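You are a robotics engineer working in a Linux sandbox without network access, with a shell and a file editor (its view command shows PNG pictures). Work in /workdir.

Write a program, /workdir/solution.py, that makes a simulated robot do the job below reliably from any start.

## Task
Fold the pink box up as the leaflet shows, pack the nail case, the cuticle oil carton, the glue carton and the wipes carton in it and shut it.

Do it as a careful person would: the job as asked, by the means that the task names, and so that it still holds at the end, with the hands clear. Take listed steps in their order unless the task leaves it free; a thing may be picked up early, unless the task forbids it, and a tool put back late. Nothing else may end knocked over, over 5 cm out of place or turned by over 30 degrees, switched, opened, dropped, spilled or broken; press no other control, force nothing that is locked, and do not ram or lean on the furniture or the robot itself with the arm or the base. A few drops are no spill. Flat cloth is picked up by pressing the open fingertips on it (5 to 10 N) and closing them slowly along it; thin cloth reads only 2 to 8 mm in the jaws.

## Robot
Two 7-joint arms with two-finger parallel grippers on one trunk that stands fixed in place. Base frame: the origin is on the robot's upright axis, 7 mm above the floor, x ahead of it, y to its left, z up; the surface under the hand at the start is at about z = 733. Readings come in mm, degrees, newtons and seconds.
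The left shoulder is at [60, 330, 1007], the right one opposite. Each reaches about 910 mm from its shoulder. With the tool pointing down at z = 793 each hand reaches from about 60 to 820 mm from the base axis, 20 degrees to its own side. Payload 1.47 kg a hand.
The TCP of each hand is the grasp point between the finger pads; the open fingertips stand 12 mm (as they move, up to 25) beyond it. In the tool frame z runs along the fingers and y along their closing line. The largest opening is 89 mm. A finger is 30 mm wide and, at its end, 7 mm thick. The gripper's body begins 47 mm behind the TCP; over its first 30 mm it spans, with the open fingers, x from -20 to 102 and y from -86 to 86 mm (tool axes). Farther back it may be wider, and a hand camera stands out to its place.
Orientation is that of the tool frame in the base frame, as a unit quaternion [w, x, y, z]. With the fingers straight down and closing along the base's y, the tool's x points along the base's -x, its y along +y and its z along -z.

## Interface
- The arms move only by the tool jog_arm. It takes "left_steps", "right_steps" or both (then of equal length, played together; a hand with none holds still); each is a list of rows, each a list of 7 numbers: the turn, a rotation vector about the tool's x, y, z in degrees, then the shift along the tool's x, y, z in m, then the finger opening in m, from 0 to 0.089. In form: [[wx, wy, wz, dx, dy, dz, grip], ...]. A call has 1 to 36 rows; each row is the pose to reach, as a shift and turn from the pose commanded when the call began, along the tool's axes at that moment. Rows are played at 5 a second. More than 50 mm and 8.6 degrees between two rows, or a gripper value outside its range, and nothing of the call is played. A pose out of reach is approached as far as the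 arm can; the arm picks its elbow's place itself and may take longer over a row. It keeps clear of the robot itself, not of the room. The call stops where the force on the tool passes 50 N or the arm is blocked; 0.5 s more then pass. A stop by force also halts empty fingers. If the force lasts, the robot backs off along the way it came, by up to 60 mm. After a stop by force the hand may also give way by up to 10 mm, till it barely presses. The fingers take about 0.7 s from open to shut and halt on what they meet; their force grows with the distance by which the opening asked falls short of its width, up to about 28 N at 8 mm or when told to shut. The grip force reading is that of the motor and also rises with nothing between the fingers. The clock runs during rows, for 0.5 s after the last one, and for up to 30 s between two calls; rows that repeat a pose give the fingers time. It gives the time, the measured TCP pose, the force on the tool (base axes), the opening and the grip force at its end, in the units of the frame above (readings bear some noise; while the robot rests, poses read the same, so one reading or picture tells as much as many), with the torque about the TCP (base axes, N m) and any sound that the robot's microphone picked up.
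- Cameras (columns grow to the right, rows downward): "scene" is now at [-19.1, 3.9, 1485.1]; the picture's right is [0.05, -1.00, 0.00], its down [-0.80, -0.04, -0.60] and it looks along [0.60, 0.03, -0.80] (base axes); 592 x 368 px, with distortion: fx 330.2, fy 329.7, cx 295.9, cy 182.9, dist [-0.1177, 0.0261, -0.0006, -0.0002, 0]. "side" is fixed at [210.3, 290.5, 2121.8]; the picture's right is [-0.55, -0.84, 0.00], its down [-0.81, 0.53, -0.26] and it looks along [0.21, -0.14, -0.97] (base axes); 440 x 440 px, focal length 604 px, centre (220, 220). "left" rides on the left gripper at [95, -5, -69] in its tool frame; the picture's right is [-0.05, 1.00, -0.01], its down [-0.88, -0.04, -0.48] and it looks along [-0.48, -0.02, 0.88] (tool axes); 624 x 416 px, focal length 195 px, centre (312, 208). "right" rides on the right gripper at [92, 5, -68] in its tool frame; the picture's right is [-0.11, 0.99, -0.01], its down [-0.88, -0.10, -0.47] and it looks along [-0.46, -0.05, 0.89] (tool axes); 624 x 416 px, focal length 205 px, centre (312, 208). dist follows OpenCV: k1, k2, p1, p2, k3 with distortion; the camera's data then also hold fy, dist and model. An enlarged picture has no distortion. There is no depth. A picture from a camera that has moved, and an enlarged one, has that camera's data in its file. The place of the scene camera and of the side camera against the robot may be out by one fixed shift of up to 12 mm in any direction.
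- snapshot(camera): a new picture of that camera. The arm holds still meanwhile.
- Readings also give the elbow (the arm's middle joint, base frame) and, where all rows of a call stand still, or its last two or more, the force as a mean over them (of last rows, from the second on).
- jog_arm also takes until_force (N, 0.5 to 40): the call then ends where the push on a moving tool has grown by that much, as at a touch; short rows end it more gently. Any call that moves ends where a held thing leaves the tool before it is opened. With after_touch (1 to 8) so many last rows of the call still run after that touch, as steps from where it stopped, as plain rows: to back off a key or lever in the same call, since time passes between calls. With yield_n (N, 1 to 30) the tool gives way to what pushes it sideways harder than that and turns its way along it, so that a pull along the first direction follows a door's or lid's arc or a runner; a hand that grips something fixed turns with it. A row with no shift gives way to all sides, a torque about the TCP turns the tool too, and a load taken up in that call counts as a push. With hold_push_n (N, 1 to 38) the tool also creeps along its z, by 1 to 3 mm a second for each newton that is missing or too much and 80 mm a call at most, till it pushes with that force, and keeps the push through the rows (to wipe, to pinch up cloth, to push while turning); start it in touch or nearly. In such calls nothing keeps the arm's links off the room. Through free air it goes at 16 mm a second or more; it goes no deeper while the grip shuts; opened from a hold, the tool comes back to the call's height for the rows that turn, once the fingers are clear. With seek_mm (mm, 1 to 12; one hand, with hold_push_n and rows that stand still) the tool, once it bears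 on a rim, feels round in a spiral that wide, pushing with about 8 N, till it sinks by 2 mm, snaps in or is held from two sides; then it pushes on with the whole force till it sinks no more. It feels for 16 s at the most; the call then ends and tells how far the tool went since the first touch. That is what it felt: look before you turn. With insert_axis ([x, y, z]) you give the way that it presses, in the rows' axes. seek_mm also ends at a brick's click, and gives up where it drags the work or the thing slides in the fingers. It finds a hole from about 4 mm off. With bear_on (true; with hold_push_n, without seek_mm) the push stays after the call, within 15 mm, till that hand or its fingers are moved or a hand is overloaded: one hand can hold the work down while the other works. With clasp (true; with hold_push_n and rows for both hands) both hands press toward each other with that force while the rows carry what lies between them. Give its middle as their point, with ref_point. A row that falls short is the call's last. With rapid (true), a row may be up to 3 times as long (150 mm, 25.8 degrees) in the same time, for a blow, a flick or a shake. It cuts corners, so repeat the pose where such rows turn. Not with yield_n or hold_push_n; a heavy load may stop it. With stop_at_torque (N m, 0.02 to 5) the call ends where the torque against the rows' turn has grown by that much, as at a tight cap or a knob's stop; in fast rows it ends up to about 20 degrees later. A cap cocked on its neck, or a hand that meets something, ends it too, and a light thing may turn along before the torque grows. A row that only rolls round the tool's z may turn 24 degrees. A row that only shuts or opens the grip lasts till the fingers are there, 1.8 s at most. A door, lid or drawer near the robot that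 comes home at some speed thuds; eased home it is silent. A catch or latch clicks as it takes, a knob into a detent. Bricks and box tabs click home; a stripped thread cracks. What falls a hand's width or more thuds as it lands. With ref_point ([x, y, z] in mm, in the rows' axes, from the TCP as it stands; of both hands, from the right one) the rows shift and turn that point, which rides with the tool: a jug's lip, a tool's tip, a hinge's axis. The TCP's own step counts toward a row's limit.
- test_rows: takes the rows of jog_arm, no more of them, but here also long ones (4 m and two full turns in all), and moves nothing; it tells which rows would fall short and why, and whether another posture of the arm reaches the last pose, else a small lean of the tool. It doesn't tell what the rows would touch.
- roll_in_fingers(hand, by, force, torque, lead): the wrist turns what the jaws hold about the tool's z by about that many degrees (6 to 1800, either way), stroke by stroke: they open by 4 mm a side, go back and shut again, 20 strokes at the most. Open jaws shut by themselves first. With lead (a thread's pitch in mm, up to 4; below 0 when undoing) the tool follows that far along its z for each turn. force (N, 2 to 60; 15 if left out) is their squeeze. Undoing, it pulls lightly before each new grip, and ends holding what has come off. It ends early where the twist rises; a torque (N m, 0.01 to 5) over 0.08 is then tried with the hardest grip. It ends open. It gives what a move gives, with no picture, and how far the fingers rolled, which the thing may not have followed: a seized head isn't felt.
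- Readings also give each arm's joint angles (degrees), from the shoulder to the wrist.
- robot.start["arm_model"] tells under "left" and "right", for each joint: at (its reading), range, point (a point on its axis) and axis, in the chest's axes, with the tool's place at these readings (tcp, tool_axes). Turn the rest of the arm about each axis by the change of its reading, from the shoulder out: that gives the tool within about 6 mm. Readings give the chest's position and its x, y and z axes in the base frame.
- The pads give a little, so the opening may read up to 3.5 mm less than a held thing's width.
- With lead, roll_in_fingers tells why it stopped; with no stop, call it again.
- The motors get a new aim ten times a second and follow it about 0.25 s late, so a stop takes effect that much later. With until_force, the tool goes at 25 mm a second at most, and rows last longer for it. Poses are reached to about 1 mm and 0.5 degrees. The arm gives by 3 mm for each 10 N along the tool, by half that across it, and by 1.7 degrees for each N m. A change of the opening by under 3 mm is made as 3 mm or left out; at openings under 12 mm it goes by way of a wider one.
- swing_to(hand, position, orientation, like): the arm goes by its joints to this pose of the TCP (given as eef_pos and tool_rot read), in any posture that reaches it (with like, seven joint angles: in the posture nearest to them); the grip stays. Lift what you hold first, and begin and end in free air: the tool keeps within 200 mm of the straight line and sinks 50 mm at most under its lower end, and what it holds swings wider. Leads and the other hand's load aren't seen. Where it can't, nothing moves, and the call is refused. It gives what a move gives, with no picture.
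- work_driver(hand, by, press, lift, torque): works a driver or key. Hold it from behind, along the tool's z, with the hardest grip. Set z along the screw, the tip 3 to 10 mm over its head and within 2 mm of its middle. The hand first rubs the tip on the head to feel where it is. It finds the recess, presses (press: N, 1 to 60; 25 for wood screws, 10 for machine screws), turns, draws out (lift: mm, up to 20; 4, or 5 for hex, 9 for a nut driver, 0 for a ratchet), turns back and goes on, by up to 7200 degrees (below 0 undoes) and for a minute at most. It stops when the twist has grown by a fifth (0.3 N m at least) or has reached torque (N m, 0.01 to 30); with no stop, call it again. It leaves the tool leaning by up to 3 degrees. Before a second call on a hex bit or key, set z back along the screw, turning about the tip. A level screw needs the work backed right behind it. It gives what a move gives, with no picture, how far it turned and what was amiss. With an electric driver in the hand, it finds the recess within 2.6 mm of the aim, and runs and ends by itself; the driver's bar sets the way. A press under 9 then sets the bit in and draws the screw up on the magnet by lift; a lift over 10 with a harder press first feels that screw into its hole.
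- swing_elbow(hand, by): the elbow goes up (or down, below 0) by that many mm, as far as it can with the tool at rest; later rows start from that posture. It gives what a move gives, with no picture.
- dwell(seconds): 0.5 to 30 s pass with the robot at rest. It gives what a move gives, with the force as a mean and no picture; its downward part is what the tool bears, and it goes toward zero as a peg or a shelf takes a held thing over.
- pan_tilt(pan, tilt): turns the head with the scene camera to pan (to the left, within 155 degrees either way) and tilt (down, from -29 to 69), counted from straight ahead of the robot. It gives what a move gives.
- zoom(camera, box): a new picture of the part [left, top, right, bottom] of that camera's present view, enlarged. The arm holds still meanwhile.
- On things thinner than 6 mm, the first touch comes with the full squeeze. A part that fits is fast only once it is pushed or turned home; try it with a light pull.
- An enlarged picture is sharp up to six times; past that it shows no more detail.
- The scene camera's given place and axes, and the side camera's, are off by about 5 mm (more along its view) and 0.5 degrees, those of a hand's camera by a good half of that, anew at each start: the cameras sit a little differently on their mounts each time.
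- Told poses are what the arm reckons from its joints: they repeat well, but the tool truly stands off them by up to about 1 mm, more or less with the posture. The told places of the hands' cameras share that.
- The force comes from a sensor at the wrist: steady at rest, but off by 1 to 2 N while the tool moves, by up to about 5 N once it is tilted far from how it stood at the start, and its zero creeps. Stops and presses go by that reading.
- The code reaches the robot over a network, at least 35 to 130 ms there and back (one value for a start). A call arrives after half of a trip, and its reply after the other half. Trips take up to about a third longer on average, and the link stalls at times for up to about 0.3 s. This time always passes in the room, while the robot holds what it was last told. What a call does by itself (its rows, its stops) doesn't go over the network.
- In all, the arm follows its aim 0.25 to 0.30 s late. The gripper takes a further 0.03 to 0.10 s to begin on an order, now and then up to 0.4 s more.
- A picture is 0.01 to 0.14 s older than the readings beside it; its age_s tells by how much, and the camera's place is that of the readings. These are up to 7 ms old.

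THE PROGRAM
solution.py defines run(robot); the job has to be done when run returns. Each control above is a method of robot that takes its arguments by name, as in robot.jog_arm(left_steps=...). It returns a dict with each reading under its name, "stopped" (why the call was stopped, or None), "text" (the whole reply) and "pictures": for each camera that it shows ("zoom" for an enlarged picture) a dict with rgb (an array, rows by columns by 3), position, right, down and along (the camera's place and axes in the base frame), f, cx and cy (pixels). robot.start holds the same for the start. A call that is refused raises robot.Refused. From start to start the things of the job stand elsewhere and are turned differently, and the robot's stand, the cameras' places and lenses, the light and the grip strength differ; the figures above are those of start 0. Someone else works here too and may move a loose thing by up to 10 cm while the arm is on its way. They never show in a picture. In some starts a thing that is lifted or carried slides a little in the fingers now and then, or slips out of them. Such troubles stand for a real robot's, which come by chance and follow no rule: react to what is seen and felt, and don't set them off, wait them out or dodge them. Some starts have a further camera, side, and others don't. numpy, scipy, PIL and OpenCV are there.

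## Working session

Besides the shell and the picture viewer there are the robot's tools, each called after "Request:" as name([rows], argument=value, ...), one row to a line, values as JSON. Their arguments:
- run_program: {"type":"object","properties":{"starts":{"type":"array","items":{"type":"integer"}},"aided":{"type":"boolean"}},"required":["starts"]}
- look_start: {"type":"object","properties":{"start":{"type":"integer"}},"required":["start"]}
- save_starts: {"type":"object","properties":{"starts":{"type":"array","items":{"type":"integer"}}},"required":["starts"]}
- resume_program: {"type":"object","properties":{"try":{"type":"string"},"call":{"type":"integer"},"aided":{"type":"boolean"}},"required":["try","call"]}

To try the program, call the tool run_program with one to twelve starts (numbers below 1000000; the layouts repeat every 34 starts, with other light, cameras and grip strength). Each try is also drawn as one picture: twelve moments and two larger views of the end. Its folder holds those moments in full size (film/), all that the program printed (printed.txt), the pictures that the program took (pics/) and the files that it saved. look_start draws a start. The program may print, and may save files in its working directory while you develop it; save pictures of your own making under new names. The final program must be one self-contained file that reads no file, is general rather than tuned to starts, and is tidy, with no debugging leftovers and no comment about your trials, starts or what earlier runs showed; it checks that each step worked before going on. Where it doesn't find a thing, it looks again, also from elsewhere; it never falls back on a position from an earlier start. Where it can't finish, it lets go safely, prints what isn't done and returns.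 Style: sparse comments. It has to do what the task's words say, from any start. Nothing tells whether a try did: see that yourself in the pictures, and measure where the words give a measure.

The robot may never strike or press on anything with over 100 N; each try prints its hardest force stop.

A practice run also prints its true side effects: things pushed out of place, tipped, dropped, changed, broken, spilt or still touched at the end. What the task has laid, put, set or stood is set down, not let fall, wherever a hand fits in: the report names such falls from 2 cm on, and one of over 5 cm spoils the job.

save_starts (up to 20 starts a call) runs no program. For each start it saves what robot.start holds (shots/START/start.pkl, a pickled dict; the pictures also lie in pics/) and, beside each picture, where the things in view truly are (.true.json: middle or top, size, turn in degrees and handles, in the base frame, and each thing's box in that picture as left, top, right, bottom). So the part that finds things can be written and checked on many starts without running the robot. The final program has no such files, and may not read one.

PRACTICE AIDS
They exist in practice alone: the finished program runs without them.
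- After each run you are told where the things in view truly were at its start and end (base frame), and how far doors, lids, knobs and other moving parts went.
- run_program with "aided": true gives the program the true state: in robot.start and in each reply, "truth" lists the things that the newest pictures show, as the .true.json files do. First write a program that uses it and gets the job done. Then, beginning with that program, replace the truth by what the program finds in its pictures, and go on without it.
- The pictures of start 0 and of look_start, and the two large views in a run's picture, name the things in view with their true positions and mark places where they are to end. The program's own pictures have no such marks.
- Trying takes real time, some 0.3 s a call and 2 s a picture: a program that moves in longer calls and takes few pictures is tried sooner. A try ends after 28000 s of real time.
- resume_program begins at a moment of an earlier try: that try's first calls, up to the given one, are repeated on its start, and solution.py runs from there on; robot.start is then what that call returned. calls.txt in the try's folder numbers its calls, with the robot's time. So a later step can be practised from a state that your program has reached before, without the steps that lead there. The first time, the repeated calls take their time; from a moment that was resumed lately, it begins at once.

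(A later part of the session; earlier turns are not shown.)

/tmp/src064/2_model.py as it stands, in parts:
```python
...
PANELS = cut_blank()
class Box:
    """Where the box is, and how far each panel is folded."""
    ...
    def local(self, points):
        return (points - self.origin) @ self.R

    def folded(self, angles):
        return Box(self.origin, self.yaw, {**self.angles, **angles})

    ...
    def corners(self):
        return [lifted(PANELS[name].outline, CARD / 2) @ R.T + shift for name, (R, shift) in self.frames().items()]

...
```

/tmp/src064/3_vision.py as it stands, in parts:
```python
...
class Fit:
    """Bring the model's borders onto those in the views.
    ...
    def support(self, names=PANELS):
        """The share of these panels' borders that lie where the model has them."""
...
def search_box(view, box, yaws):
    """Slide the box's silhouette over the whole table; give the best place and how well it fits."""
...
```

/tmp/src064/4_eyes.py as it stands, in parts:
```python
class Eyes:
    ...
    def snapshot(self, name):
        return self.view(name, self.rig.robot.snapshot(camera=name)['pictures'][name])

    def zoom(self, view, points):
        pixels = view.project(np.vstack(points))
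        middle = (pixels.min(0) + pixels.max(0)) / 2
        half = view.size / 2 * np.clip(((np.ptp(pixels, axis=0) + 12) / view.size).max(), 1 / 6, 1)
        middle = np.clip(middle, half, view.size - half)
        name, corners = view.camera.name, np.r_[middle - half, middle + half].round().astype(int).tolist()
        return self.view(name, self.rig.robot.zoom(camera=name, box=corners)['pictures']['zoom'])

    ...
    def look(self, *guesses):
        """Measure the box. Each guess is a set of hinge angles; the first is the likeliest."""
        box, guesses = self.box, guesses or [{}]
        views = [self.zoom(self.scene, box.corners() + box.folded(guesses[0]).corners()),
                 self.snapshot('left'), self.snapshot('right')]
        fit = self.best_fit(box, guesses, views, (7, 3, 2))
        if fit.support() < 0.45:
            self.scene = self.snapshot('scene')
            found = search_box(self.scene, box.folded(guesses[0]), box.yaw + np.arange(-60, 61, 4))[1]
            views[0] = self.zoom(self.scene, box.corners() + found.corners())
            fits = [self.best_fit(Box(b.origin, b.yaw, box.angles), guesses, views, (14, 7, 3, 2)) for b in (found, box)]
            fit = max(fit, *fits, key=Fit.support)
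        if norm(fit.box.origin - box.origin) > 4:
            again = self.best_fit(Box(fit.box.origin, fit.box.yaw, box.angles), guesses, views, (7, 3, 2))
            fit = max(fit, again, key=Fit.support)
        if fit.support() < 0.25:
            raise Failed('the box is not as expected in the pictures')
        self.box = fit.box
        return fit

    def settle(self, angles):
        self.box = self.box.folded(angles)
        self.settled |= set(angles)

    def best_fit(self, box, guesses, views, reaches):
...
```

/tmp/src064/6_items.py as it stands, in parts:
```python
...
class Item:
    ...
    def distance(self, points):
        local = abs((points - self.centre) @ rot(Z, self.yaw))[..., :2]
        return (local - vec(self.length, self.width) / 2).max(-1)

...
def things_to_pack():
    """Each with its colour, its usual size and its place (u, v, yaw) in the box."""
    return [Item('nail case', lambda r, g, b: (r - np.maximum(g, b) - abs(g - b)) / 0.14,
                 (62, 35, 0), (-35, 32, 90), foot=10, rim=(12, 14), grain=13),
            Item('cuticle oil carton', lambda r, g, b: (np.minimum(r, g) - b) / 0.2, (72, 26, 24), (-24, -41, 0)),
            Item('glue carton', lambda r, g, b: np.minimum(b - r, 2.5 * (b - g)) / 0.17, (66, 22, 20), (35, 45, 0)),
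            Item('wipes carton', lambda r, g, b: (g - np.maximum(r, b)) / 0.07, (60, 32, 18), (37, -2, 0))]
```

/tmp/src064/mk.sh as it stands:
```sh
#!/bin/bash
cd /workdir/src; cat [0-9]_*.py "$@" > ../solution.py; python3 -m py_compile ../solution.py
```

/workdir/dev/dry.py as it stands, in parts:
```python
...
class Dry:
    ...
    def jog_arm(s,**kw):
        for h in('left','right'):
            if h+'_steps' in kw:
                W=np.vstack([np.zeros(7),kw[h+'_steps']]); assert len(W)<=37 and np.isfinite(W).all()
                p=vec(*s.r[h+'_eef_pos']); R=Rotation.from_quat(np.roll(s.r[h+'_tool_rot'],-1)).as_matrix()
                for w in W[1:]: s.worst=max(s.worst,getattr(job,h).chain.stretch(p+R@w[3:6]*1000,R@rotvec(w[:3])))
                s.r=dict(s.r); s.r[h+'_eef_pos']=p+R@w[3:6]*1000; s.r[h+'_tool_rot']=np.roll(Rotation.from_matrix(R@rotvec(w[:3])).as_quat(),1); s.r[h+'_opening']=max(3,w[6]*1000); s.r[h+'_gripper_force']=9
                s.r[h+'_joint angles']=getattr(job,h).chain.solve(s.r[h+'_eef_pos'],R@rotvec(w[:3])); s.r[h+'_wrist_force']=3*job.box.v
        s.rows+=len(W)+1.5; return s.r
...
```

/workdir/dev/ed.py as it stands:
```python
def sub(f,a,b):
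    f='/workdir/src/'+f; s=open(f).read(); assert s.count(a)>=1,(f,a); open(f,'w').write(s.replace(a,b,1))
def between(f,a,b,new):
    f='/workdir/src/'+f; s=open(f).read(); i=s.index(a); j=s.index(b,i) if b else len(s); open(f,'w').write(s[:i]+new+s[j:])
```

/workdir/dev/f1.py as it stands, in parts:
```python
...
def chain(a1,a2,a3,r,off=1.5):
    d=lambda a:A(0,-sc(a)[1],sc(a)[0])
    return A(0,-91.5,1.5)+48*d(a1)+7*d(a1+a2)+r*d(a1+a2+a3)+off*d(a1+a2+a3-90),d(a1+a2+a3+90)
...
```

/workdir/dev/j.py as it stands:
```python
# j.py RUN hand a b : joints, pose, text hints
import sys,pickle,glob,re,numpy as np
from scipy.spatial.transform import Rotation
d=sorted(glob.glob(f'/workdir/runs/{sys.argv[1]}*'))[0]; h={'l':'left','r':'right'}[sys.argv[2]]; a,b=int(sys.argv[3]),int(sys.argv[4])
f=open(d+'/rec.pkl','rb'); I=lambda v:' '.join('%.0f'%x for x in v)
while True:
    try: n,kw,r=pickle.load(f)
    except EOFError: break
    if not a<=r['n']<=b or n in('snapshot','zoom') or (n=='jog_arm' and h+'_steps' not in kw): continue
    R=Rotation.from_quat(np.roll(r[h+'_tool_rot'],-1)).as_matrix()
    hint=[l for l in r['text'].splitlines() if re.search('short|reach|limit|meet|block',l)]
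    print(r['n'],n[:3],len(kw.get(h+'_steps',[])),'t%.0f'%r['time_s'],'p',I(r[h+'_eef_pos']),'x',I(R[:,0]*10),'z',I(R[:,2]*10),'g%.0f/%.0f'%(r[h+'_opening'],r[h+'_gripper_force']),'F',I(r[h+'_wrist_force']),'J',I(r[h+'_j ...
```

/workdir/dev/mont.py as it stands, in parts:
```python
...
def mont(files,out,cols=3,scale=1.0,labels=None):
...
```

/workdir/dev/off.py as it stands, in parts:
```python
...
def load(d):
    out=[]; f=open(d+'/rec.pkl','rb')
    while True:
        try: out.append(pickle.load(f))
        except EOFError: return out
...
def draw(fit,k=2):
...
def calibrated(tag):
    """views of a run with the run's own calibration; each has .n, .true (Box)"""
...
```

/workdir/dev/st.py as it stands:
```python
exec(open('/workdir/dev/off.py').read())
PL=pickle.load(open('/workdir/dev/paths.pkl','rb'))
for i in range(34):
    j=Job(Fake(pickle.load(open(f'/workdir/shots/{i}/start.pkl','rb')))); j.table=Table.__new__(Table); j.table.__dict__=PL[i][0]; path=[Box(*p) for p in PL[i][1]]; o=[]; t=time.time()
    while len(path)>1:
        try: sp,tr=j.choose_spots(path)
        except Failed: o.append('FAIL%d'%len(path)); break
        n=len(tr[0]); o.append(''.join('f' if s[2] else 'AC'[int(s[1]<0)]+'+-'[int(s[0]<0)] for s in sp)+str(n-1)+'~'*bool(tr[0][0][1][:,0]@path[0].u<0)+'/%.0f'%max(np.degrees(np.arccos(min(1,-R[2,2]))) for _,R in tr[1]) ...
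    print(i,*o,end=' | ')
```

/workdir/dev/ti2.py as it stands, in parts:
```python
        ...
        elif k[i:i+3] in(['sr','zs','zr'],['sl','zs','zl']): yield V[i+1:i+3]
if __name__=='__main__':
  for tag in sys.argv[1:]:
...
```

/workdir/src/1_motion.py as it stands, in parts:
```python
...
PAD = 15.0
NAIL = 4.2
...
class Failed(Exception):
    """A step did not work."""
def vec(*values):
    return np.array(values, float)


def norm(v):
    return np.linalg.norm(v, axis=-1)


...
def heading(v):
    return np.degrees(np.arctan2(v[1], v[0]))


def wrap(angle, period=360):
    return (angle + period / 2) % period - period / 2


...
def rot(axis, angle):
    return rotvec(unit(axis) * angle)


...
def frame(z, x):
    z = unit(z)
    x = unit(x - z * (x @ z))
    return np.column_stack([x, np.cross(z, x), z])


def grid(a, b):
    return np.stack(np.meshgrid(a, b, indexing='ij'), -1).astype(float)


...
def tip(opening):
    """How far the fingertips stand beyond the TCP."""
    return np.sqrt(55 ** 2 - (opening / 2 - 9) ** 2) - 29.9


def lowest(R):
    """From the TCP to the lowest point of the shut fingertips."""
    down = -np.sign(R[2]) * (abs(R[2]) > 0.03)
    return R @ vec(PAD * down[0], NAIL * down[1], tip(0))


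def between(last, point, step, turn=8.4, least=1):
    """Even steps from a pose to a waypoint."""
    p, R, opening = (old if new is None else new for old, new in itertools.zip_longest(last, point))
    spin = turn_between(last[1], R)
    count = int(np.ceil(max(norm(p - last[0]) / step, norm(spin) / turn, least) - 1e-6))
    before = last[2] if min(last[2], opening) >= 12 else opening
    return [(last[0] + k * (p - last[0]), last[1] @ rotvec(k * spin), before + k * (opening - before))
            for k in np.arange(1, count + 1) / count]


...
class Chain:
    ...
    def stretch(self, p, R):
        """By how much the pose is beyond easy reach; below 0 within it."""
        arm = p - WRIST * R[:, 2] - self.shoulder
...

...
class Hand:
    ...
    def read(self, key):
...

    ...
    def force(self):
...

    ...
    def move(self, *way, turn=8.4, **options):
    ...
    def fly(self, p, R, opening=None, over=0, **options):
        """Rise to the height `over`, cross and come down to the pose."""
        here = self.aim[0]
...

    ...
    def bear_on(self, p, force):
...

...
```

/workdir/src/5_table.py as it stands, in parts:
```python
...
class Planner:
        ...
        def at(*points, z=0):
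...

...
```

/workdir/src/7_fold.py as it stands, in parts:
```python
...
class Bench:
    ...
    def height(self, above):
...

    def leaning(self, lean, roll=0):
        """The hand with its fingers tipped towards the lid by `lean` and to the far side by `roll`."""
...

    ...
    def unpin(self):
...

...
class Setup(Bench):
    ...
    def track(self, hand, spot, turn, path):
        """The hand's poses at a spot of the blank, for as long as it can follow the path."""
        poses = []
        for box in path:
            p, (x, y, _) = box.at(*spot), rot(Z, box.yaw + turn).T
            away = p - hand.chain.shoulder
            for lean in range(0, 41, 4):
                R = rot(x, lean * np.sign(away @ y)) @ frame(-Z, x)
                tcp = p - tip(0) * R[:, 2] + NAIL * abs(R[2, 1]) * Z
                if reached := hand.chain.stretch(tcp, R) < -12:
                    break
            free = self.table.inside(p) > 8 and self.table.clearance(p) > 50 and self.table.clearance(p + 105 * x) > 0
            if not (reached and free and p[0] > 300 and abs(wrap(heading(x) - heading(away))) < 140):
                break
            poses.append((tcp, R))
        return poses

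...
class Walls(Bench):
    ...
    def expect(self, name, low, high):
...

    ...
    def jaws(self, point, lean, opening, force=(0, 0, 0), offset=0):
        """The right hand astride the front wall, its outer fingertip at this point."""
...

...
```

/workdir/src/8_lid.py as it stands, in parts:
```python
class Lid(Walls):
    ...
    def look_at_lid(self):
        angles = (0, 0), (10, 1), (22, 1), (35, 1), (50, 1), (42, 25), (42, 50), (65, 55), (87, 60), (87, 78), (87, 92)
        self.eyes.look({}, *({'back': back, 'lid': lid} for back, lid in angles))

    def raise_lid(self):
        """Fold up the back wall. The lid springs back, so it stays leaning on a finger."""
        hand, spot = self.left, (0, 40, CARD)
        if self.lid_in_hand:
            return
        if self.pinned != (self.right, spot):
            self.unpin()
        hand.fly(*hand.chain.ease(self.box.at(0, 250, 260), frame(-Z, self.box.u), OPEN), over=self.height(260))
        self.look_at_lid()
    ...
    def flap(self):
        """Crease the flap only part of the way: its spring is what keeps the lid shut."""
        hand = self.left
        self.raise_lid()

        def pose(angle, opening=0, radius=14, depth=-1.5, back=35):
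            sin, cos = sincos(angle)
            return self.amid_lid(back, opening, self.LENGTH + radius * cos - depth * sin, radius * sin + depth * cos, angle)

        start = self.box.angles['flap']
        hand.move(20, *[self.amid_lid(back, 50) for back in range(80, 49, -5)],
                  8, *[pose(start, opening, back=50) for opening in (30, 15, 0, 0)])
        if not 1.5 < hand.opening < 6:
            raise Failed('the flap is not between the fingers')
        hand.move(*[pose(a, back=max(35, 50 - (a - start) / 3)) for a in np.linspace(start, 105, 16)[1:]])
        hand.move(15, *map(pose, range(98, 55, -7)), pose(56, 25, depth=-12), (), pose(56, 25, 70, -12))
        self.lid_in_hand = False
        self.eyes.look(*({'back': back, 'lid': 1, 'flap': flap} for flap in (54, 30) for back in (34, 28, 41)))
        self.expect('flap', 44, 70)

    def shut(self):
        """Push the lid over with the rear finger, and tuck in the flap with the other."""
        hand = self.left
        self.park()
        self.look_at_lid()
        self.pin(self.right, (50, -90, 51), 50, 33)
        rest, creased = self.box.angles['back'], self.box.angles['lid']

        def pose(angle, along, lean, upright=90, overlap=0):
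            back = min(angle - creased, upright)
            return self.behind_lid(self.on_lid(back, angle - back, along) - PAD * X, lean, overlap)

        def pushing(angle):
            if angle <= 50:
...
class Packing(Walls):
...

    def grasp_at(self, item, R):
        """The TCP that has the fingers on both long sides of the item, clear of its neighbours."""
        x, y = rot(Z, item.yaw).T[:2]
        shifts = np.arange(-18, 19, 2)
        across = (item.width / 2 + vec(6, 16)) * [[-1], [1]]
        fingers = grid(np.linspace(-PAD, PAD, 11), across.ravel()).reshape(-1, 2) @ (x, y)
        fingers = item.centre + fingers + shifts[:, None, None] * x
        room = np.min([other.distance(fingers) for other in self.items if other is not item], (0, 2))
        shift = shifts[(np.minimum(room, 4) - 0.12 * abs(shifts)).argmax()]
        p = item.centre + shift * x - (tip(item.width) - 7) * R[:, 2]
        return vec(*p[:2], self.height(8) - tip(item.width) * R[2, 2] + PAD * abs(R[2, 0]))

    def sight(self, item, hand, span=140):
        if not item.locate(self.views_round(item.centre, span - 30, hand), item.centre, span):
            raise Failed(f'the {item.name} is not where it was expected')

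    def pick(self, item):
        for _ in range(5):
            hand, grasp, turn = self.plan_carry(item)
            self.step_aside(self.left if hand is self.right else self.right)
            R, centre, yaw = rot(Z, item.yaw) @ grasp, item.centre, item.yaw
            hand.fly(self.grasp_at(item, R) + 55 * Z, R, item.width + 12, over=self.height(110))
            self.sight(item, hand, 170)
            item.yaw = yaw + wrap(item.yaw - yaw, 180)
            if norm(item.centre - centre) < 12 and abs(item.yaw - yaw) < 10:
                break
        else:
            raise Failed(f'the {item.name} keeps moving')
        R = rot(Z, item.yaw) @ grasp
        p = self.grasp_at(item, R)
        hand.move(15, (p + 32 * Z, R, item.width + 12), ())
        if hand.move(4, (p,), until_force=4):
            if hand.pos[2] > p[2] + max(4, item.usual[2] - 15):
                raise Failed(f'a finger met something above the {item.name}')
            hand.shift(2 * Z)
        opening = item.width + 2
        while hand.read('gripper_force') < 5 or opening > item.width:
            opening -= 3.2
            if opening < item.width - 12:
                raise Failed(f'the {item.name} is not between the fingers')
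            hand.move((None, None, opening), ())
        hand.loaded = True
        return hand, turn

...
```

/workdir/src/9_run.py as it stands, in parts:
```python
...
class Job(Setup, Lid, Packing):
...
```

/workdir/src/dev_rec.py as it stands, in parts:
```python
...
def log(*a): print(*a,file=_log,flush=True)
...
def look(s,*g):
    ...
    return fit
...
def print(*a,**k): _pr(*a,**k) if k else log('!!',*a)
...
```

```bash
cd /workdir && cat > /tmp/e.py <<'EOF'
exec(open('/workdir/dev/ed.py').read())
between('7_fold.py','    def leaning(self','    def unpin','''    def touching(self, hand, point, lean, across, length, most):
        """The hand with the edge of a fingertip at this point, leaning towards the lid.

        Where it would not reach, it also rolls back towards the robot, about the edge's near end.
        """
        box = self.box
        for roll in range(most + 1):
            R = box.R @ rot(X, lean) @ rot(Y, -roll) @ frame(-Z, X)
            p = box.at(*point) - PAD * box.u - R @ vec(-PAD, across, length)
            if hand.chain.stretch(p, R) < -15:
                break
        return p, R

    def pin(self, hand, spot, lean, force=32):
        """Hold the box down at a spot."""
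        def pose():
            return self.touching(hand, spot, lean, NAIL * np.sign(lean), tip(0), 16)

        if self.pinned == (hand, spot):
            return
        self.unpin()
        for _ in range(3):
            p, R = pose()
            hand.fly(p + 30 * Z, R, 0, over=self.height(105))
            self.eyes.look()
            if norm(pose()[0] - p) < 5:
                hand.bear_on(*pose(), force)
                self.pinned = hand, spot
                return
        raise Failed('the box keeps moving')

''')
between('7_fold.py','    def jaws(self','    def pinch_roll','''    def jaws(self, point, lean, opening, force=(0, 0, 0), offset=0):
        """The right hand astride the front wall, its outer fingertip at this point."""
        p, R = self.touching(self.right, point, lean, opening / 2 + offset, tip(opening), 35)
        return p + self.right.give @ self.box.R @ force, R, opening

''')
between('1_motion.py','    def bear_on','    def let_go','''    def bear_on(self, p, R, force):
        press = self.give @ Z * -force
        self.move(15, (p + 8 * Z, R), (), 3, (p,), (), (p + press / 3,))
        if self.force[2] < force / 10:
            raise Failed('the finger that is to hold the box has missed it')
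        self.press = press
        self.move(5, (p + press,))
        self.move((), (), (), hold_push_n=force, bear_on=True, insert_axis=(-Z @ self.aim[1]).tolist())

''')
EOF
python3 /tmp/e.py; sed -n '/^def search_box/,$p' src/3_vision.py; sed -n '/^class Fit/,/^def search_box/p' src/3_vision.py; cat > /tmp/t.py <<'EOF'
exec(open('/workdir/dev/off.py').read())
rec=load('runs/070_start48'); print(rec[41][2]['stopped'])
for d in sorted(glob.glob('runs/070*')+glob.glob('runs/068*')):
    rec=load(d); o=[]; T={}
    for i,(n,kw,r) in enumerate(rec):
        T={**T,**{t['name']:t for t in r.get('truth',[])}}
        if kw.get('bear_on'):
            h='left' if 'left_steps' in kw else 'right'; q=rec[i-1][2]; o.append('%.0f/%.0f'%(q[h+'_wrist_force'][2],r[h+'_wrist_force'][2]))
            if kw['hold_push_n']==33:
                B=Box(vec(*T['pink box']['centre'])-1.5*Z,T['pink box']['yaw']); R=Rotation.from_quat(np.roll(q['right_tool_rot'],-1)).as_matrix(); o.append(B.local(q['right_eef_pos']+R@vec(0,NAIL,tip(0))))
    print(d[-10:],*o)
EOF
python3 /tmp/t.py
```

```text
def search_box(view, box, yaws):
    """Slide the box's silhouette over the whole table; give the best place and how well it fits."""
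    cell, height = 5, box.origin[2] + CARD
    xs, ys = np.arange(-100, 1250, cell), np.arange(-900, 1250, cell)
    pixels = view.project(lifted(grid(xs, ys), height))
    seen = np.clip(view.sample(view.pinkness, pixels) / PINK - 1, -0.5, 0.5) * 2 * view.shows(pixels)
    best = (-1, box)
    for yaw in yaws:
        shape = np.zeros((161, 161), np.uint8)
        for corners in Box(box.origin, yaw, box.angles).corners():
            rays = corners - view.eye
            shadow = view.eye + rays * (height - view.eye[2]) / rays[:, 2:] - box.origin
            cv2.fillConvexPoly(shape, np.int32((shadow[:, 1::-1] / cell + 80) * 16), 1, shift=4)
        ring = cv2.dilate(shape, np.ones((9, 9), np.uint8)) - shape
        pattern = np.float32(shape) - ring
        scores = cv2.filter2D(np.float32(seen), -1, pattern / abs(pattern).sum(), borderType=cv2.BORDER_CONSTANT)
        i, j = np.unravel_index(scores.argmax(), scores.shape)
        if scores[i, j] > best[0]:
            best = scores[i, j], Box(vec(xs[i], ys[j], box.origin[2]), yaw, box.angles)
    return best

class Fit:
    """Bring the model's borders onto those in the views.

    The box slides and turns on the table and the hinges in `loose` turn; with `cameras`
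    these move on their mounts too, and the table's height gives by `height_doubt`.
    """

    def __init__(self, box, views, names, loose=(), cameras=(), height_doubt=0.01, reaches=(7, 3, 2)):
        self.start, self.loose, self.cameras = box, list(loose), cameras
        doubt = np.concatenate([vec(30, 30, height_doubt, 10, *[8] * len(loose))] + [c.doubt for c in cameras])
        x = np.concatenate([np.zeros(4 + len(loose))] + [c.error / c.doubt for c in cameras])
        for reach in reaches:
            self.apply(x * doubt)
            self.sets = [s for s in (self.collect(view, names, reach) for view in views) if s]
            for _ in range(3 if self.sets else 0):
                miss = self.misses(x * doubt)
                slope = np.array([self.misses((x + 1e-3 * e) * doubt) - miss for e in np.eye(len(x))]) / 1e-3
                weight = 0.2 / (1 + (miss / (0.7 * reach)) ** 2) ** 2
                x = x - np.linalg.solve((slope * weight) @ slope.T + np.eye(len(x)), slope @ (weight * miss) + x)
        self.apply(x * doubt)

    def apply(self, x):
        angles = {name: self.start.angles[name] + change for name, change in zip(self.loose, x[4:])}
        self.box = Box(self.start.origin + x[:3], self.start.yaw + x[3], {**self.start.angles, **angles})
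        for camera, error in zip(self.cameras, x[4 + len(self.loose):].reshape(-1, 6)):
            camera.error = error

    def collect(self, view, names, reach):
        number, marks, tangents = self.box.borders(view.eye, names)
        frames = self.box.frames()
        points = self.box.place(number, marks, frames)
        shown = view.shows(view.project(points), 4) & ~view.hidden(points)
        if not shown.any():
            return None
        number, marks, tangents, points = number[shown], marks[shown], tangents[shown], points[shown]
        found, pixels, out, scale = view.match(points, self.box.place(number, marks + tangents, frames) - points, reach)
        out = out / np.hypot(0.5, 0.45 * scale)[:, None]
        return view, number, number[found], marks[found], pixels[found], out[found]

    def misses(self, x=None):
        if x is not None:
            self.apply(x)
        frames = self.box.frames()
        return np.concatenate([((view.project(self.box.place(number, marks, frames)) - pixels) * out).sum(1)
                               for view, _, number, marks, pixels, out in self.sets])

    def support(self, names=PANELS):
        """The share of these panels' borders that lie where the model has them."""
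        if not self.sets:
            return 0.0
        wanted = [list(PANELS).index(name) for name in names]
        sought, found = (np.isin(np.concatenate([s[k] for s in self.sets]), wanted) for k in (1, 2))
        return (found & (abs(self.misses()) < 2.5)).sum() / (sought.sum() + 5)


def search_box(view, box, yaws):
stopped in row 13 (left hand): the force on the tool passed its limit at 50 N (the readings are from after the stop); the commanded pose is now the measured one
68_start35 29/33 33/32 18/19 21/24 26/28 27/34 [ 49.5 -88.   50. ]
68_start41 25/32 15/20 20/24 23/27
68_start43 29/32 18/20 22/23 20/23 24/28 25/34 [ 50.4 -87.9  49.6]
68_start56
68_start59 29/32 17/20 21/23 24/28 27/33 [ 51.1 -89.   49.8]
68_start61 30/32 18/22 17/25 25/28 27/32 [ 49.  -89.2  50.1]
70_start41 25/32 15/20 20/24 19/25 22/28 -1/-1 [ 41.7 -99.   28. ] -1/-1 [  43.4 -111.6   27.6] 26/33 [ 48.9 -89.8  50.5] 26/32 [ 48.7 -90.1  50.1]
70_start47 28/32 16/20 20/25 24/27 28/32 [ 49.1 -88.1  49.8]
70_start48 28/32 17/21 21/24 23/28 25/34 [ 50.6 -89.2  49.6]
70_start50 27/32 14/21 22/24 23/28 23/34 [ 50.  -88.3  49.8]
70_start53 25/32 15/20 20/24 22/28 27/33 [ 50.6 -89.5  50. ]
70_start55 28/32 16/21 21/24 23/28 27/33 [ 50.  -88.4  49.3]
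70_start56 28/32 17/20 21/24 18/24 26/28 29/33 [ 48.8 -88.3  49.7]
70_start63 29/31 16/21 20/25 26/28 28/34 [ 49.2 -87.9  50.6]
```

```bash
cd /workdir && cat > /tmp/e.py <<'EOF'
exec(open('/workdir/dev/ed.py').read())
between('4_eyes.py','        if fit.support() < 0.45:','        if norm(fit.box.origin','''        for again in (False, True):
            if fit.support() < 0.48:
                self.scene = self.snapshot('scene')
                shape = fit.box if again else box.folded(guesses[0])
                found = search_box(self.scene, shape, box.yaw + np.arange(-60, 61, 4))[1]
                views[0] = self.zoom(self.scene, box.corners() + found.corners())
                places = [Box(b.origin, b.yaw, box.angles) for b in (found, fit.box)]
                fit = max(fit, *(self.best_fit(b, guesses, views, (14, 7, 3, 2)) for b in places), key=Fit.support)
''')
sub('4_eyes.py','''            again = self.best_fit(Box(fit.box.origin, fit.box.yaw, box.angles), guesses, views, (7, 3, 2))
            fit = max(fit, again, key=Fit.support)''','''            place = Box(fit.box.origin, fit.box.yaw, box.angles)
            fit = max(fit, self.best_fit(place, guesses, views, (7, 3, 2)), key=Fit.support)''')
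between('8_lid.py',"        self.eyes.look({}, *({'back': back, 'lid': lid} for","    def raise_lid","""        flap = min(self.box.angles['flap'], 54)
        self.eyes.look({}, *({'back': back, 'lid': lid, 'flap': 87 if lid > 70 else flap} for back, lid in angles))

""")
sub('8_lid.py',"        self.expect('flap', 44, 70)\n","        self.expect('flap', 44, 70)\n        self.eyes.settle({name: angle for name, angle in self.box.angles.items() if name not in ('back', 'lid')})\n")
sub('8_lid.py',"(50, -90, 51), 50, 33)","(50, -89.5 + self.retries % 2, 51), 50, 33)")
EOF
python3 /tmp/e.py; cat > dev/lk.py <<'EOF'
# replay looks: lk.py RUN n  (start from the true box at an earlier call m)
exec(open('/workdir/dev/off.py').read())
def replay(tag,n,m,off=(0,0,0),ang={}):
    eyes,V=calibrated(tag); j=Job(eyes.rig.robot); j.eyes=eyes; b=[v for v in V if v.n<=m][-1].true
    eyes.box=Box(b.origin+off,b.yaw,{**b.angles,**ang}); eyes.settled=set(PANELS)-{'back','lid'}
    Q=[v for v in V if n<=v.n<n+5]; last={}
    def take(k):
        for v in Q:
            if v.kind==k: Q.remove(v); last[k]=v; return v
        return last.get(k) or last['zs']
    eyes.zoom=lambda *a:take('zs'); eyes.snapshot=lambda c:take('s'+c[0]); lk=eyes.look; out=[]
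    eyes.look=lambda *g:out.append(lk(*g)); t=time.process_time(); j.look_at_lid(); T=last['zs'].true; e=eyes.box
    print(tag,n,(e.origin-T.origin)@T.R[:,:2],'%.1f'%(e.yaw-T.yaw),'sup %.2f'%out[0].support(),*['%s %.1f/%.1f'%(k,e.angles[k],T.angles[k]) for k in('back','lid')],'cpu %.1f'%(time.process_time()-t)); return out[0]
if __name__=='__main__':
    replay('070_start41',412,392); replay('070_start41',437,416);  replay('070_start41',394,392); replay('070_start41',394,392,(60,-70,0)); replay('070_start41',394,392,(15,10,0))
    for s in (47,48,50,53,55):
        L=open(f'/workdir/runs/070_start{s}/log.txt').read(); n=int(re.search(r'== park #(\d+)',L)[1]); f=replay(f'070_start{s}',n-2,n)
    mont(draw(f,1.5),'v/a.png',3,.8)
EOF
python3 dev/lk.py; grep -B1 -A3 '== shut' runs/070_start41/log.txt | cut -c1-120
```

```text
070_start41 412 [ 0.4 -0.4] -0.3 sup 0.42 back 86.9/46.6 lid 94.8/33.7 cpu 14.4
070_start41 437 [-0.4 -0. ] 0.2 sup 0.69 back 48.0/47.3 lid 35.3/36.2 cpu 2.8
070_start41 394 [0.1 0.6] 0.2 sup 0.69 back 35.5/35.3 lid -1.4/-0.9 cpu 0.2
070_start41 394 [0.1 0.6] 0.2 sup 0.69 back 35.5/35.3 lid -1.4/-0.9 cpu 5.4
070_start41 394 [0.1 0.6] 0.2 sup 0.69 back 35.5/35.3 lid -1.4/-0.9 cpu 5.4
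070_start47 400 [-0.1  1.8] -0.2 sup 0.59 back 89.0/87.3 lid 90.5/91.9 cpu 2.0
070_start48 404 [0.6 1.5] 0.4 sup 0.64 back 87.7/87.3 lid 93.6/92.1 cpu 2.1
070_start50 385 [0.5 2.5] 0.2 sup 0.60 back 88.9/87.3 lid 91.0/92.0 cpu 2.1
070_start53 386 [-0.1  1.3] -0.0 sup 0.56 back 88.7/87.3 lid 90.7/91.9 cpu 2.0
070_start55 393 [0.  0.9] 0.5 sup 0.64 back 87.6/87.3 lid 93.4/92.0 cpu 2.0
  stopped: stopped in row 15 (right hand): the force on the tool changed by as much as was asked; the commanded pose now
== shut #388 t614 564 121 18
!! Trouble: the lid jams
 look#416 BAD [  9.9 -23.    0.5] -0.1 moved 2 sup 0.33 cpu 8.1 RBE=101/90 BW=13/47 LID=63/34 LF=15/52
 look#422 BAD [  6.7 -19.4   0.6] -0.4 moved 5 sup 0.35 cpu 1.1 LBE=102/90 RBE=106/90 BW=8/47 LID=72/34 LF=2/52
```

View /workdir/v/a.png

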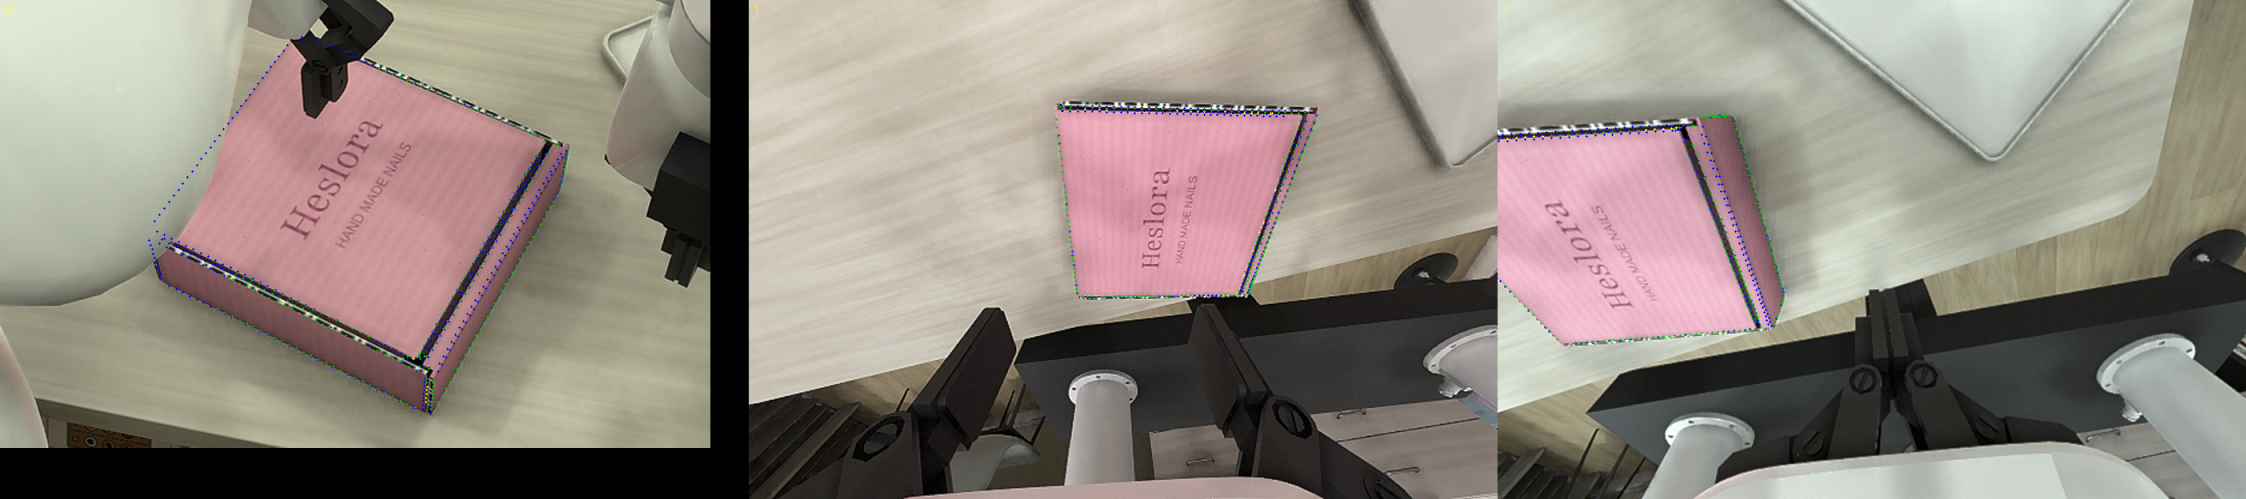

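```bash
cd /workdir && cat > /tmp/e.py <<'EOF'
exec(open('/workdir/dev/ed.py').read())
between('8_lid.py',"        angles = (0, 0), (10, 1)","        flap = min(","""        angles = [(0, 0), (10, 1), (18, 1), (26, 1), (35, 1), (60, 55), (75, 55), (87, 60), (87, 78), (87, 92)]
        angles += [(45, lid) for lid in range(1, 60, 8)]
""")
between('8_lid.py',"    def grasp_at","    def sight",'''    def grasp_at(self, item, R):
        """The TCP and opening that have the fingers beside the item's long sides, clear of its neighbours."""
        axes = rot(Z, item.yaw).T[:2]
        shifts = np.arange(-18, 19, 2)
        backs = grid(np.linspace(-PAD, PAD, 11), vec(-1, 1) * (item.width / 2 + 12))
        backs = item.centre + (backs + shifts[:, None, None, None] * vec(1, 0)) @ axes
        room = np.min([other.distance(backs) for other in self.items if other is not item], (0, 2))
        best = (np.minimum(room.min(1), 10) - 0.15 * abs(shifts)).argmax()
        gaps = np.clip(room[best] / 2, 2.5, 6)
        p = item.centre + vec(shifts[best], (gaps[1] - gaps[0]) / 2) @ axes - (tip(item.width) - 7) * R[:, 2]
        return vec(*p[:2], self.height(8) - tip(item.width) * R[2, 2] + PAD * abs(R[2, 0])), item.width + gaps.sum()

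''')
sub('8_lid.py','''            hand.fly(self.grasp_at(item, R) + 55 * Z, R, item.width + 12, over=self.height(110))
''','''            hand.fly(self.grasp_at(item, R)[0] + 55 * Z, R, item.width + 16, over=self.height(110))
''')
sub('8_lid.py','''        p = self.grasp_at(item, R)
        hand.move(15, (p + 32 * Z, R, item.width + 12), ())''','''        p, opening = self.grasp_at(item, R)
        hand.move(15, (p + 32 * Z, R, opening), ())''')
EOF
python3 /tmp/e.py; python3 dev/lk.py | head -2; cat dev/ti2.py | head -30; cat > /tmp/t.py <<'EOF'
exec(open('/workdir/dev/off.py').read())
for d in sorted(glob.glob('runs/070*')+glob.glob('runs/068*')+glob.glob('runs/065*')):
    m=re.search(r"== pack\['nail case'\] #(\d+)",open(d+'/log.txt').read())
    if not m: continue
    S=pickle.load(open(f'{d}/state{m[1]}.pkl','rb')); o=[]
    for it,x in zip(things_to_pack(),S['items']):
        t=S['T'][it.name]; e=np.r_[(x['centre']-t['centre'])@rot(Z,x['yaw'])[:,:2],wrap(x['yaw']-t['yaw']-90*(it.name[0]=='n'),180),x['length']-max(t['size'][:2]),x['width']-min(t['size'][:2])]; o.append(','.join('%.0f'%v for v in e))
    print(d[-2:],*o,sep=' | ')
EOF
python3 /tmp/t.py
```

```text
070_start41 412 [ 0.5 -0.1] -0.2 sup 0.68 back 45.6/46.6 lid 35.0/33.7 cpu 22.3
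070_start41 437 [-0.4 -0. ] 0.2 sup 0.69 back 48.0/47.3 lid 35.3/36.2 cpu 4.0
# replays every group of zoom views of runs through Item.locate
exec(open('/workdir/dev/ti.py').read().split("if __name__")[0])
def groups(V):
    k=[v.kind for v in V]
    for i in range(len(V)):
        if k[i:i+5]==['sl','sr','zs','zl','zr']: yield V[i+2:i+5]
        elif k[i:i+3] in(['sr','zs','zr'],['sl','zs','zl']): yield V[i+1:i+3]
if __name__=='__main__':
  for tag in sys.argv[1:]:
    eyes,V=calibrated(tag)
    for G in groups(V):
        T=G[0].T; lv=eyes.box.origin[2]; out=[]
        for it in things_to_pack():
            t=T[it.name]; c=vec(*t['centre'][:2],lv); LOG.clear()
            if not all(v.shows(v.project(c),30) for v in G[-1:]): continue
            ok=it.locate(G,c,200,len(G)-1)
            if not ok: out.append(f'{it.name[:4]} MISS {[round(r[0]) for r,n in LOG]}'); continue
            r,n=[(r,n) for r,n in LOG if r[1][0]==it.centre[0]][0]
            e=np.r_[(it.centre-c)@rot(Z,it.yaw)[:,:2],wrap(it.yaw-t['yaw']-90*(it.name[0]=='n'),180),it.length-max(t['size'][:2]),it.width-min(t['size'][:2])]
            out.append(f'{it.name[:4]} {" ".join("%.0f"%x for x in e)} c{r[0]:.0f} n{n}')
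        print(tag,G[0].n,len(G),' | '.join(out))
34 | 1,-1,-1,2,3 | 1,0,1,-2,-2 | 1,1,-0,-1,-0 | -0,-1,1,-3,-2
35 | 0,-1,-0,1,2 | -1,-1,-0,-2,-2 | -0,-1,-0,-1,-1 | -1,-1,0,-2,-2
36 | 1,-0,1,2,3 | 1,0,-0,-2,-2 | 1,-0,-0,-2,-2 | -0,1,0,-0,-1
37 | 1,-1,1,-1,3 | -0,-1,-0,-3,-2 | -0,-1,0,-1,-2 | -1,-1,1,-1,-2
38 | 1,-0,0,0,3 | 0,1,1,-3,-2 | 1,1,-0,-1,-1 | 0,0,0,-2,-2
39 | 1,0,-0,1,3 | 1,0,0,-1,-2 | 1,-1,1,-1,-2 | 1,-0,-0,-3,-2
35 | -0,-2,-0,1,2 | -0,-1,-1,-2,-2 | -1,-1,0,-1,-1 | -2,-0,0,-2,-2
43 | 0,0,1,0,3 | 0,1,1,-2,-2 | -0,0,-1,-2,-2 | -0,-1,-0,-2,-2
59 | 1,0,-1,1,2 | 0,-0,0,-2,-2 | 1,1,0,-1,-2 | 1,-1,-0,-3,-1
61 | 1,-0,0,0,2 | -0,-1,1,-2,-2 | 1,-0,-0,-2,-1 | 0,-1,0,-2,-2
41 | -0,-1,0,2,3 | 1,-1,-0,-1,-2 | -0,-1,1,-1,-1 | 1,-1,0,-2,-1
47 | 1,1,-0,-0,2 | 1,1,-1,-2,-1 | 0,1,-0,-1,-1 | -0,-0,0,-1,-2
48 | 1,0,-0,1,3 | 1,0,-0,-2,-2 | 1,0,-0,-2,-3 | 1,0,-1,-1,-2
50 | 1,0,1,2,3 | 1,-0,-1,-2,-2 | 2,-0,-1,-3,-2 | 1,-1,-0,-3,-2
53 | 2,1,1,3,3 | -1,1,0,-2,-2 | 0,1,-0,-1,-1 | -1,1,0,-2,-1
55 | 0,0,1,-0,3 | 0,-0,1,-2,-1 | 1,0,-1,-2,-1 | -0,0,0,-2,-1
56 | 0,0,-1,-0,2 | 0,0,-1,-2,-2 | 0,0,-0,-1,-1 | 0,1,0,-2,-2
63 | 1,-0,1,1,3 | 1,0,-0,-2,-2 | 2,0,-0,-0,-1 | 2,-0,-1,-3,-2
```

```bash
cd /workdir && grep -n "gaps = np.clip\|def touching\|has missed it\|range(1, 60, 8)\|rim=" src/[0-9]*.py && grep -n "lowest(" src/[0-9]*.py
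```

```text
src/1_motion.py:257:            raise Failed('the finger that is to hold the box has missed it')
src/6_items.py:12:    def __init__(self, name, tint, usual, slot, foot=3, rim=(0, 0), grain=65):
src/6_items.py:79:                 (62, 35, 0), (-35, 32, 90), foot=10, rim=(12, 14), grain=13),
src/7_fold.py:21:    def touching(self, hand, point, lean, across, length, most):
src/8_lid.py:47:        angles += [(45, lid) for lid in range(1, 60, 8)]
src/8_lid.py:278:        gaps = np.clip(room[best] / 2, 2.5, 6)
src/1_motion.py:82:def lowest(R):
```

```bash
cd /workdir && cat > /tmp/e.py <<'EOF'
exec(open('/workdir/dev/ed.py').read())
between('1_motion.py','def lowest(R):','def between(','')
sub('6_items.py','rim=(0, 0)','rim=(2, 1.7)')
sub('6_items.py','rim=(12, 14)','rim=(11.5, 11.5)')
between('8_lid.py','        opening = item.width + 2\n','        hand.loaded = True','''        for squeeze in (-0.5, 2.8, 6, 9.2, 12.4):
            hand.move((None, None, item.width - squeeze), ())
            if hand.read('gripper_force') > 5:
                break
        else:
            raise Failed(f'the {item.name} is not between the fingers')
''')
EOF
python3 /tmp/e.py; python3 dev/j.py 070_start48 l 25 50 | cut -c1-150; cat > dev/gf.py <<'EOF'
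import sys,pickle,glob,re
for d in sorted(sum([glob.glob('/workdir/runs/'+a+'*') for a in sys.argv[1:]],[])):
    m=re.search(r"== pack\S+ \S+ #(\d+)",open(d+'/log.txt').read())
    if not m: continue
    f=open(d+'/rec.pkl','rb'); o=[]; last=0
    while True:
        try: n,kw,r=pickle.load(f)
        except EOFError: break
        if r['n']>int(m[1]) and n=='jog_arm':
            g=max(r['left_gripper_force'],r['right_gripper_force'])
            if g>2 and (last<5 or 'until_force' in kw): o.append(('/' if 'until_force' in kw else ' ')+'%.0f'%g)
            last=g
    print(d[-10:],''.join(o))
EOF
python3 dev/gf.py 070
```

```text
29 jog 11 t36 p 489 390 832 x 9 4 -0 z -0 -0 -10 g0/23 F 0 -0 0 J 0 6 -8 135 2 40 14 
33 jog 35 t45 p 548 301 853 x 10 -1 -0 z -0 -0 -10 g0/23 F 0 0 -0 J 3 12 0 122 0 46 -2 
37 jog 7 t50 p 298 324 833 x 10 -1 -0 z -0 -0 -10 g0/23 F 0 0 0 J 2 -36 -1 172 -1 44 -3 
41 jog 19 t53 p 320 318 774 x 10 -1 -0 z -0 -0 -10 g0/23 F -1 -1 1 J 4 -14 -2 171 0 24 -6 stopped in row 13 (left hand): the force on the tool passed 
42 jog 2 t54 p 320 319 773 x 10 -1 -0 z -0 -0 -10 g0/22 F 0 -0 0 J 4 -15 -2 171 0 24 -6 
43 jog 7 t56 p 319 318 889 x 10 -1 -0 z -0 -0 -10 g0/23 F 0 0 -0 J 3 -38 -1 164 -0 55 -5 
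49 jog 2 t63 p 308 324 833 x 10 -1 0 z -0 -0 -10 g0/22 F 0 -0 0 J 2 -33 -2 171 -1 42 -6 
70_start41  27/27 8/8 7/7 7/7 21
70_start47  18/18 4 15/15 5 5/6 4 15/14 15
70_start48  21 18/18 8/8 6/6 4 14/14 22
70_start50  18/18 7/7 6/6 6/6 21
70_start53  28/27 4 14/15 7/7 7/5 22
70_start55  18/18 6/8 10/10 7/8 21
70_start56  18/18 8/8 4 16/15 7/6 22
70_start63  18/27 10/10 8/8 8/8 23
```

```bash
cd /workdir && cat > /tmp/e.py <<'EOF'
exec(open('/workdir/dev/ed.py').read())
sub('7_fold.py','''            if not (reached and free and p[0] > 300 and abs(wrap(heading(x) - heading(away))) < 140):
''','''            easy = p[0] > 300 and norm(away[:2]) > 295 and abs(wrap(heading(x) - heading(away))) < 140
            if not (reached and free and easy):
''')
EOF
python3 /tmp/e.py; python3 dev/st.py | tr '|' '\n' | grep -E 'ff|FAIL' | tr '\n' '|'; sed -i 's/3\*job.box.v/3*job.box.v+9*Z/' dev/dry.py; python3 dev/dry.py 22; src/mk.sh dev_rec.py
```

```text
 1 ff4/0 A-C+1/0 | 3 A+C-6/0 ff1/0 | 7 A+C-4/0 ff2/4 | 9 ff4/36 A+C-6/0 | 13 ff4/12 ff4/28 A+C-3/0 | 14 A+C-3/0 ff2/0 | 15 ff4/0 A+C-3/0 | 17 ff4/0 A-C+2/0 | 21 A+C-3/0 ff1/0 | 27 C-A+7~/0 A-A+17~/4 A-C+2/0 ff4/0 A-C+1/0 | 31 ff3/12 | 33 ff4/8 ff1/8 |fold up the near side wall 45s -15  | fold up the far side wall 29s -156  | fold in the far back ear 17s -136  | fold in the near back ear 17s -193  | fold in the near front ear 25s -16  | fold in the far front ear 17s -132  | fold up the front wall 18s -15 the finger slipped off the card's edge | roll the inner wall over 26s -9  | fold up the back wall 29s -4  | fold in the far wing of the  41s -36  | fold in the near wing of the 42s -37  | fold in the flap 12s -85  | find the items 5s -4  | bring the box to the items 11s -13  [447.  270.3 738.5] | pack the nail case 20s 16  | pack the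 cuticle oil carton 19s -20  | pack the glue carton 25s -31  | pack the wipes carton 18s -235  | shut the lid 46s -119  | move the hands clear 2s -130  | 
```

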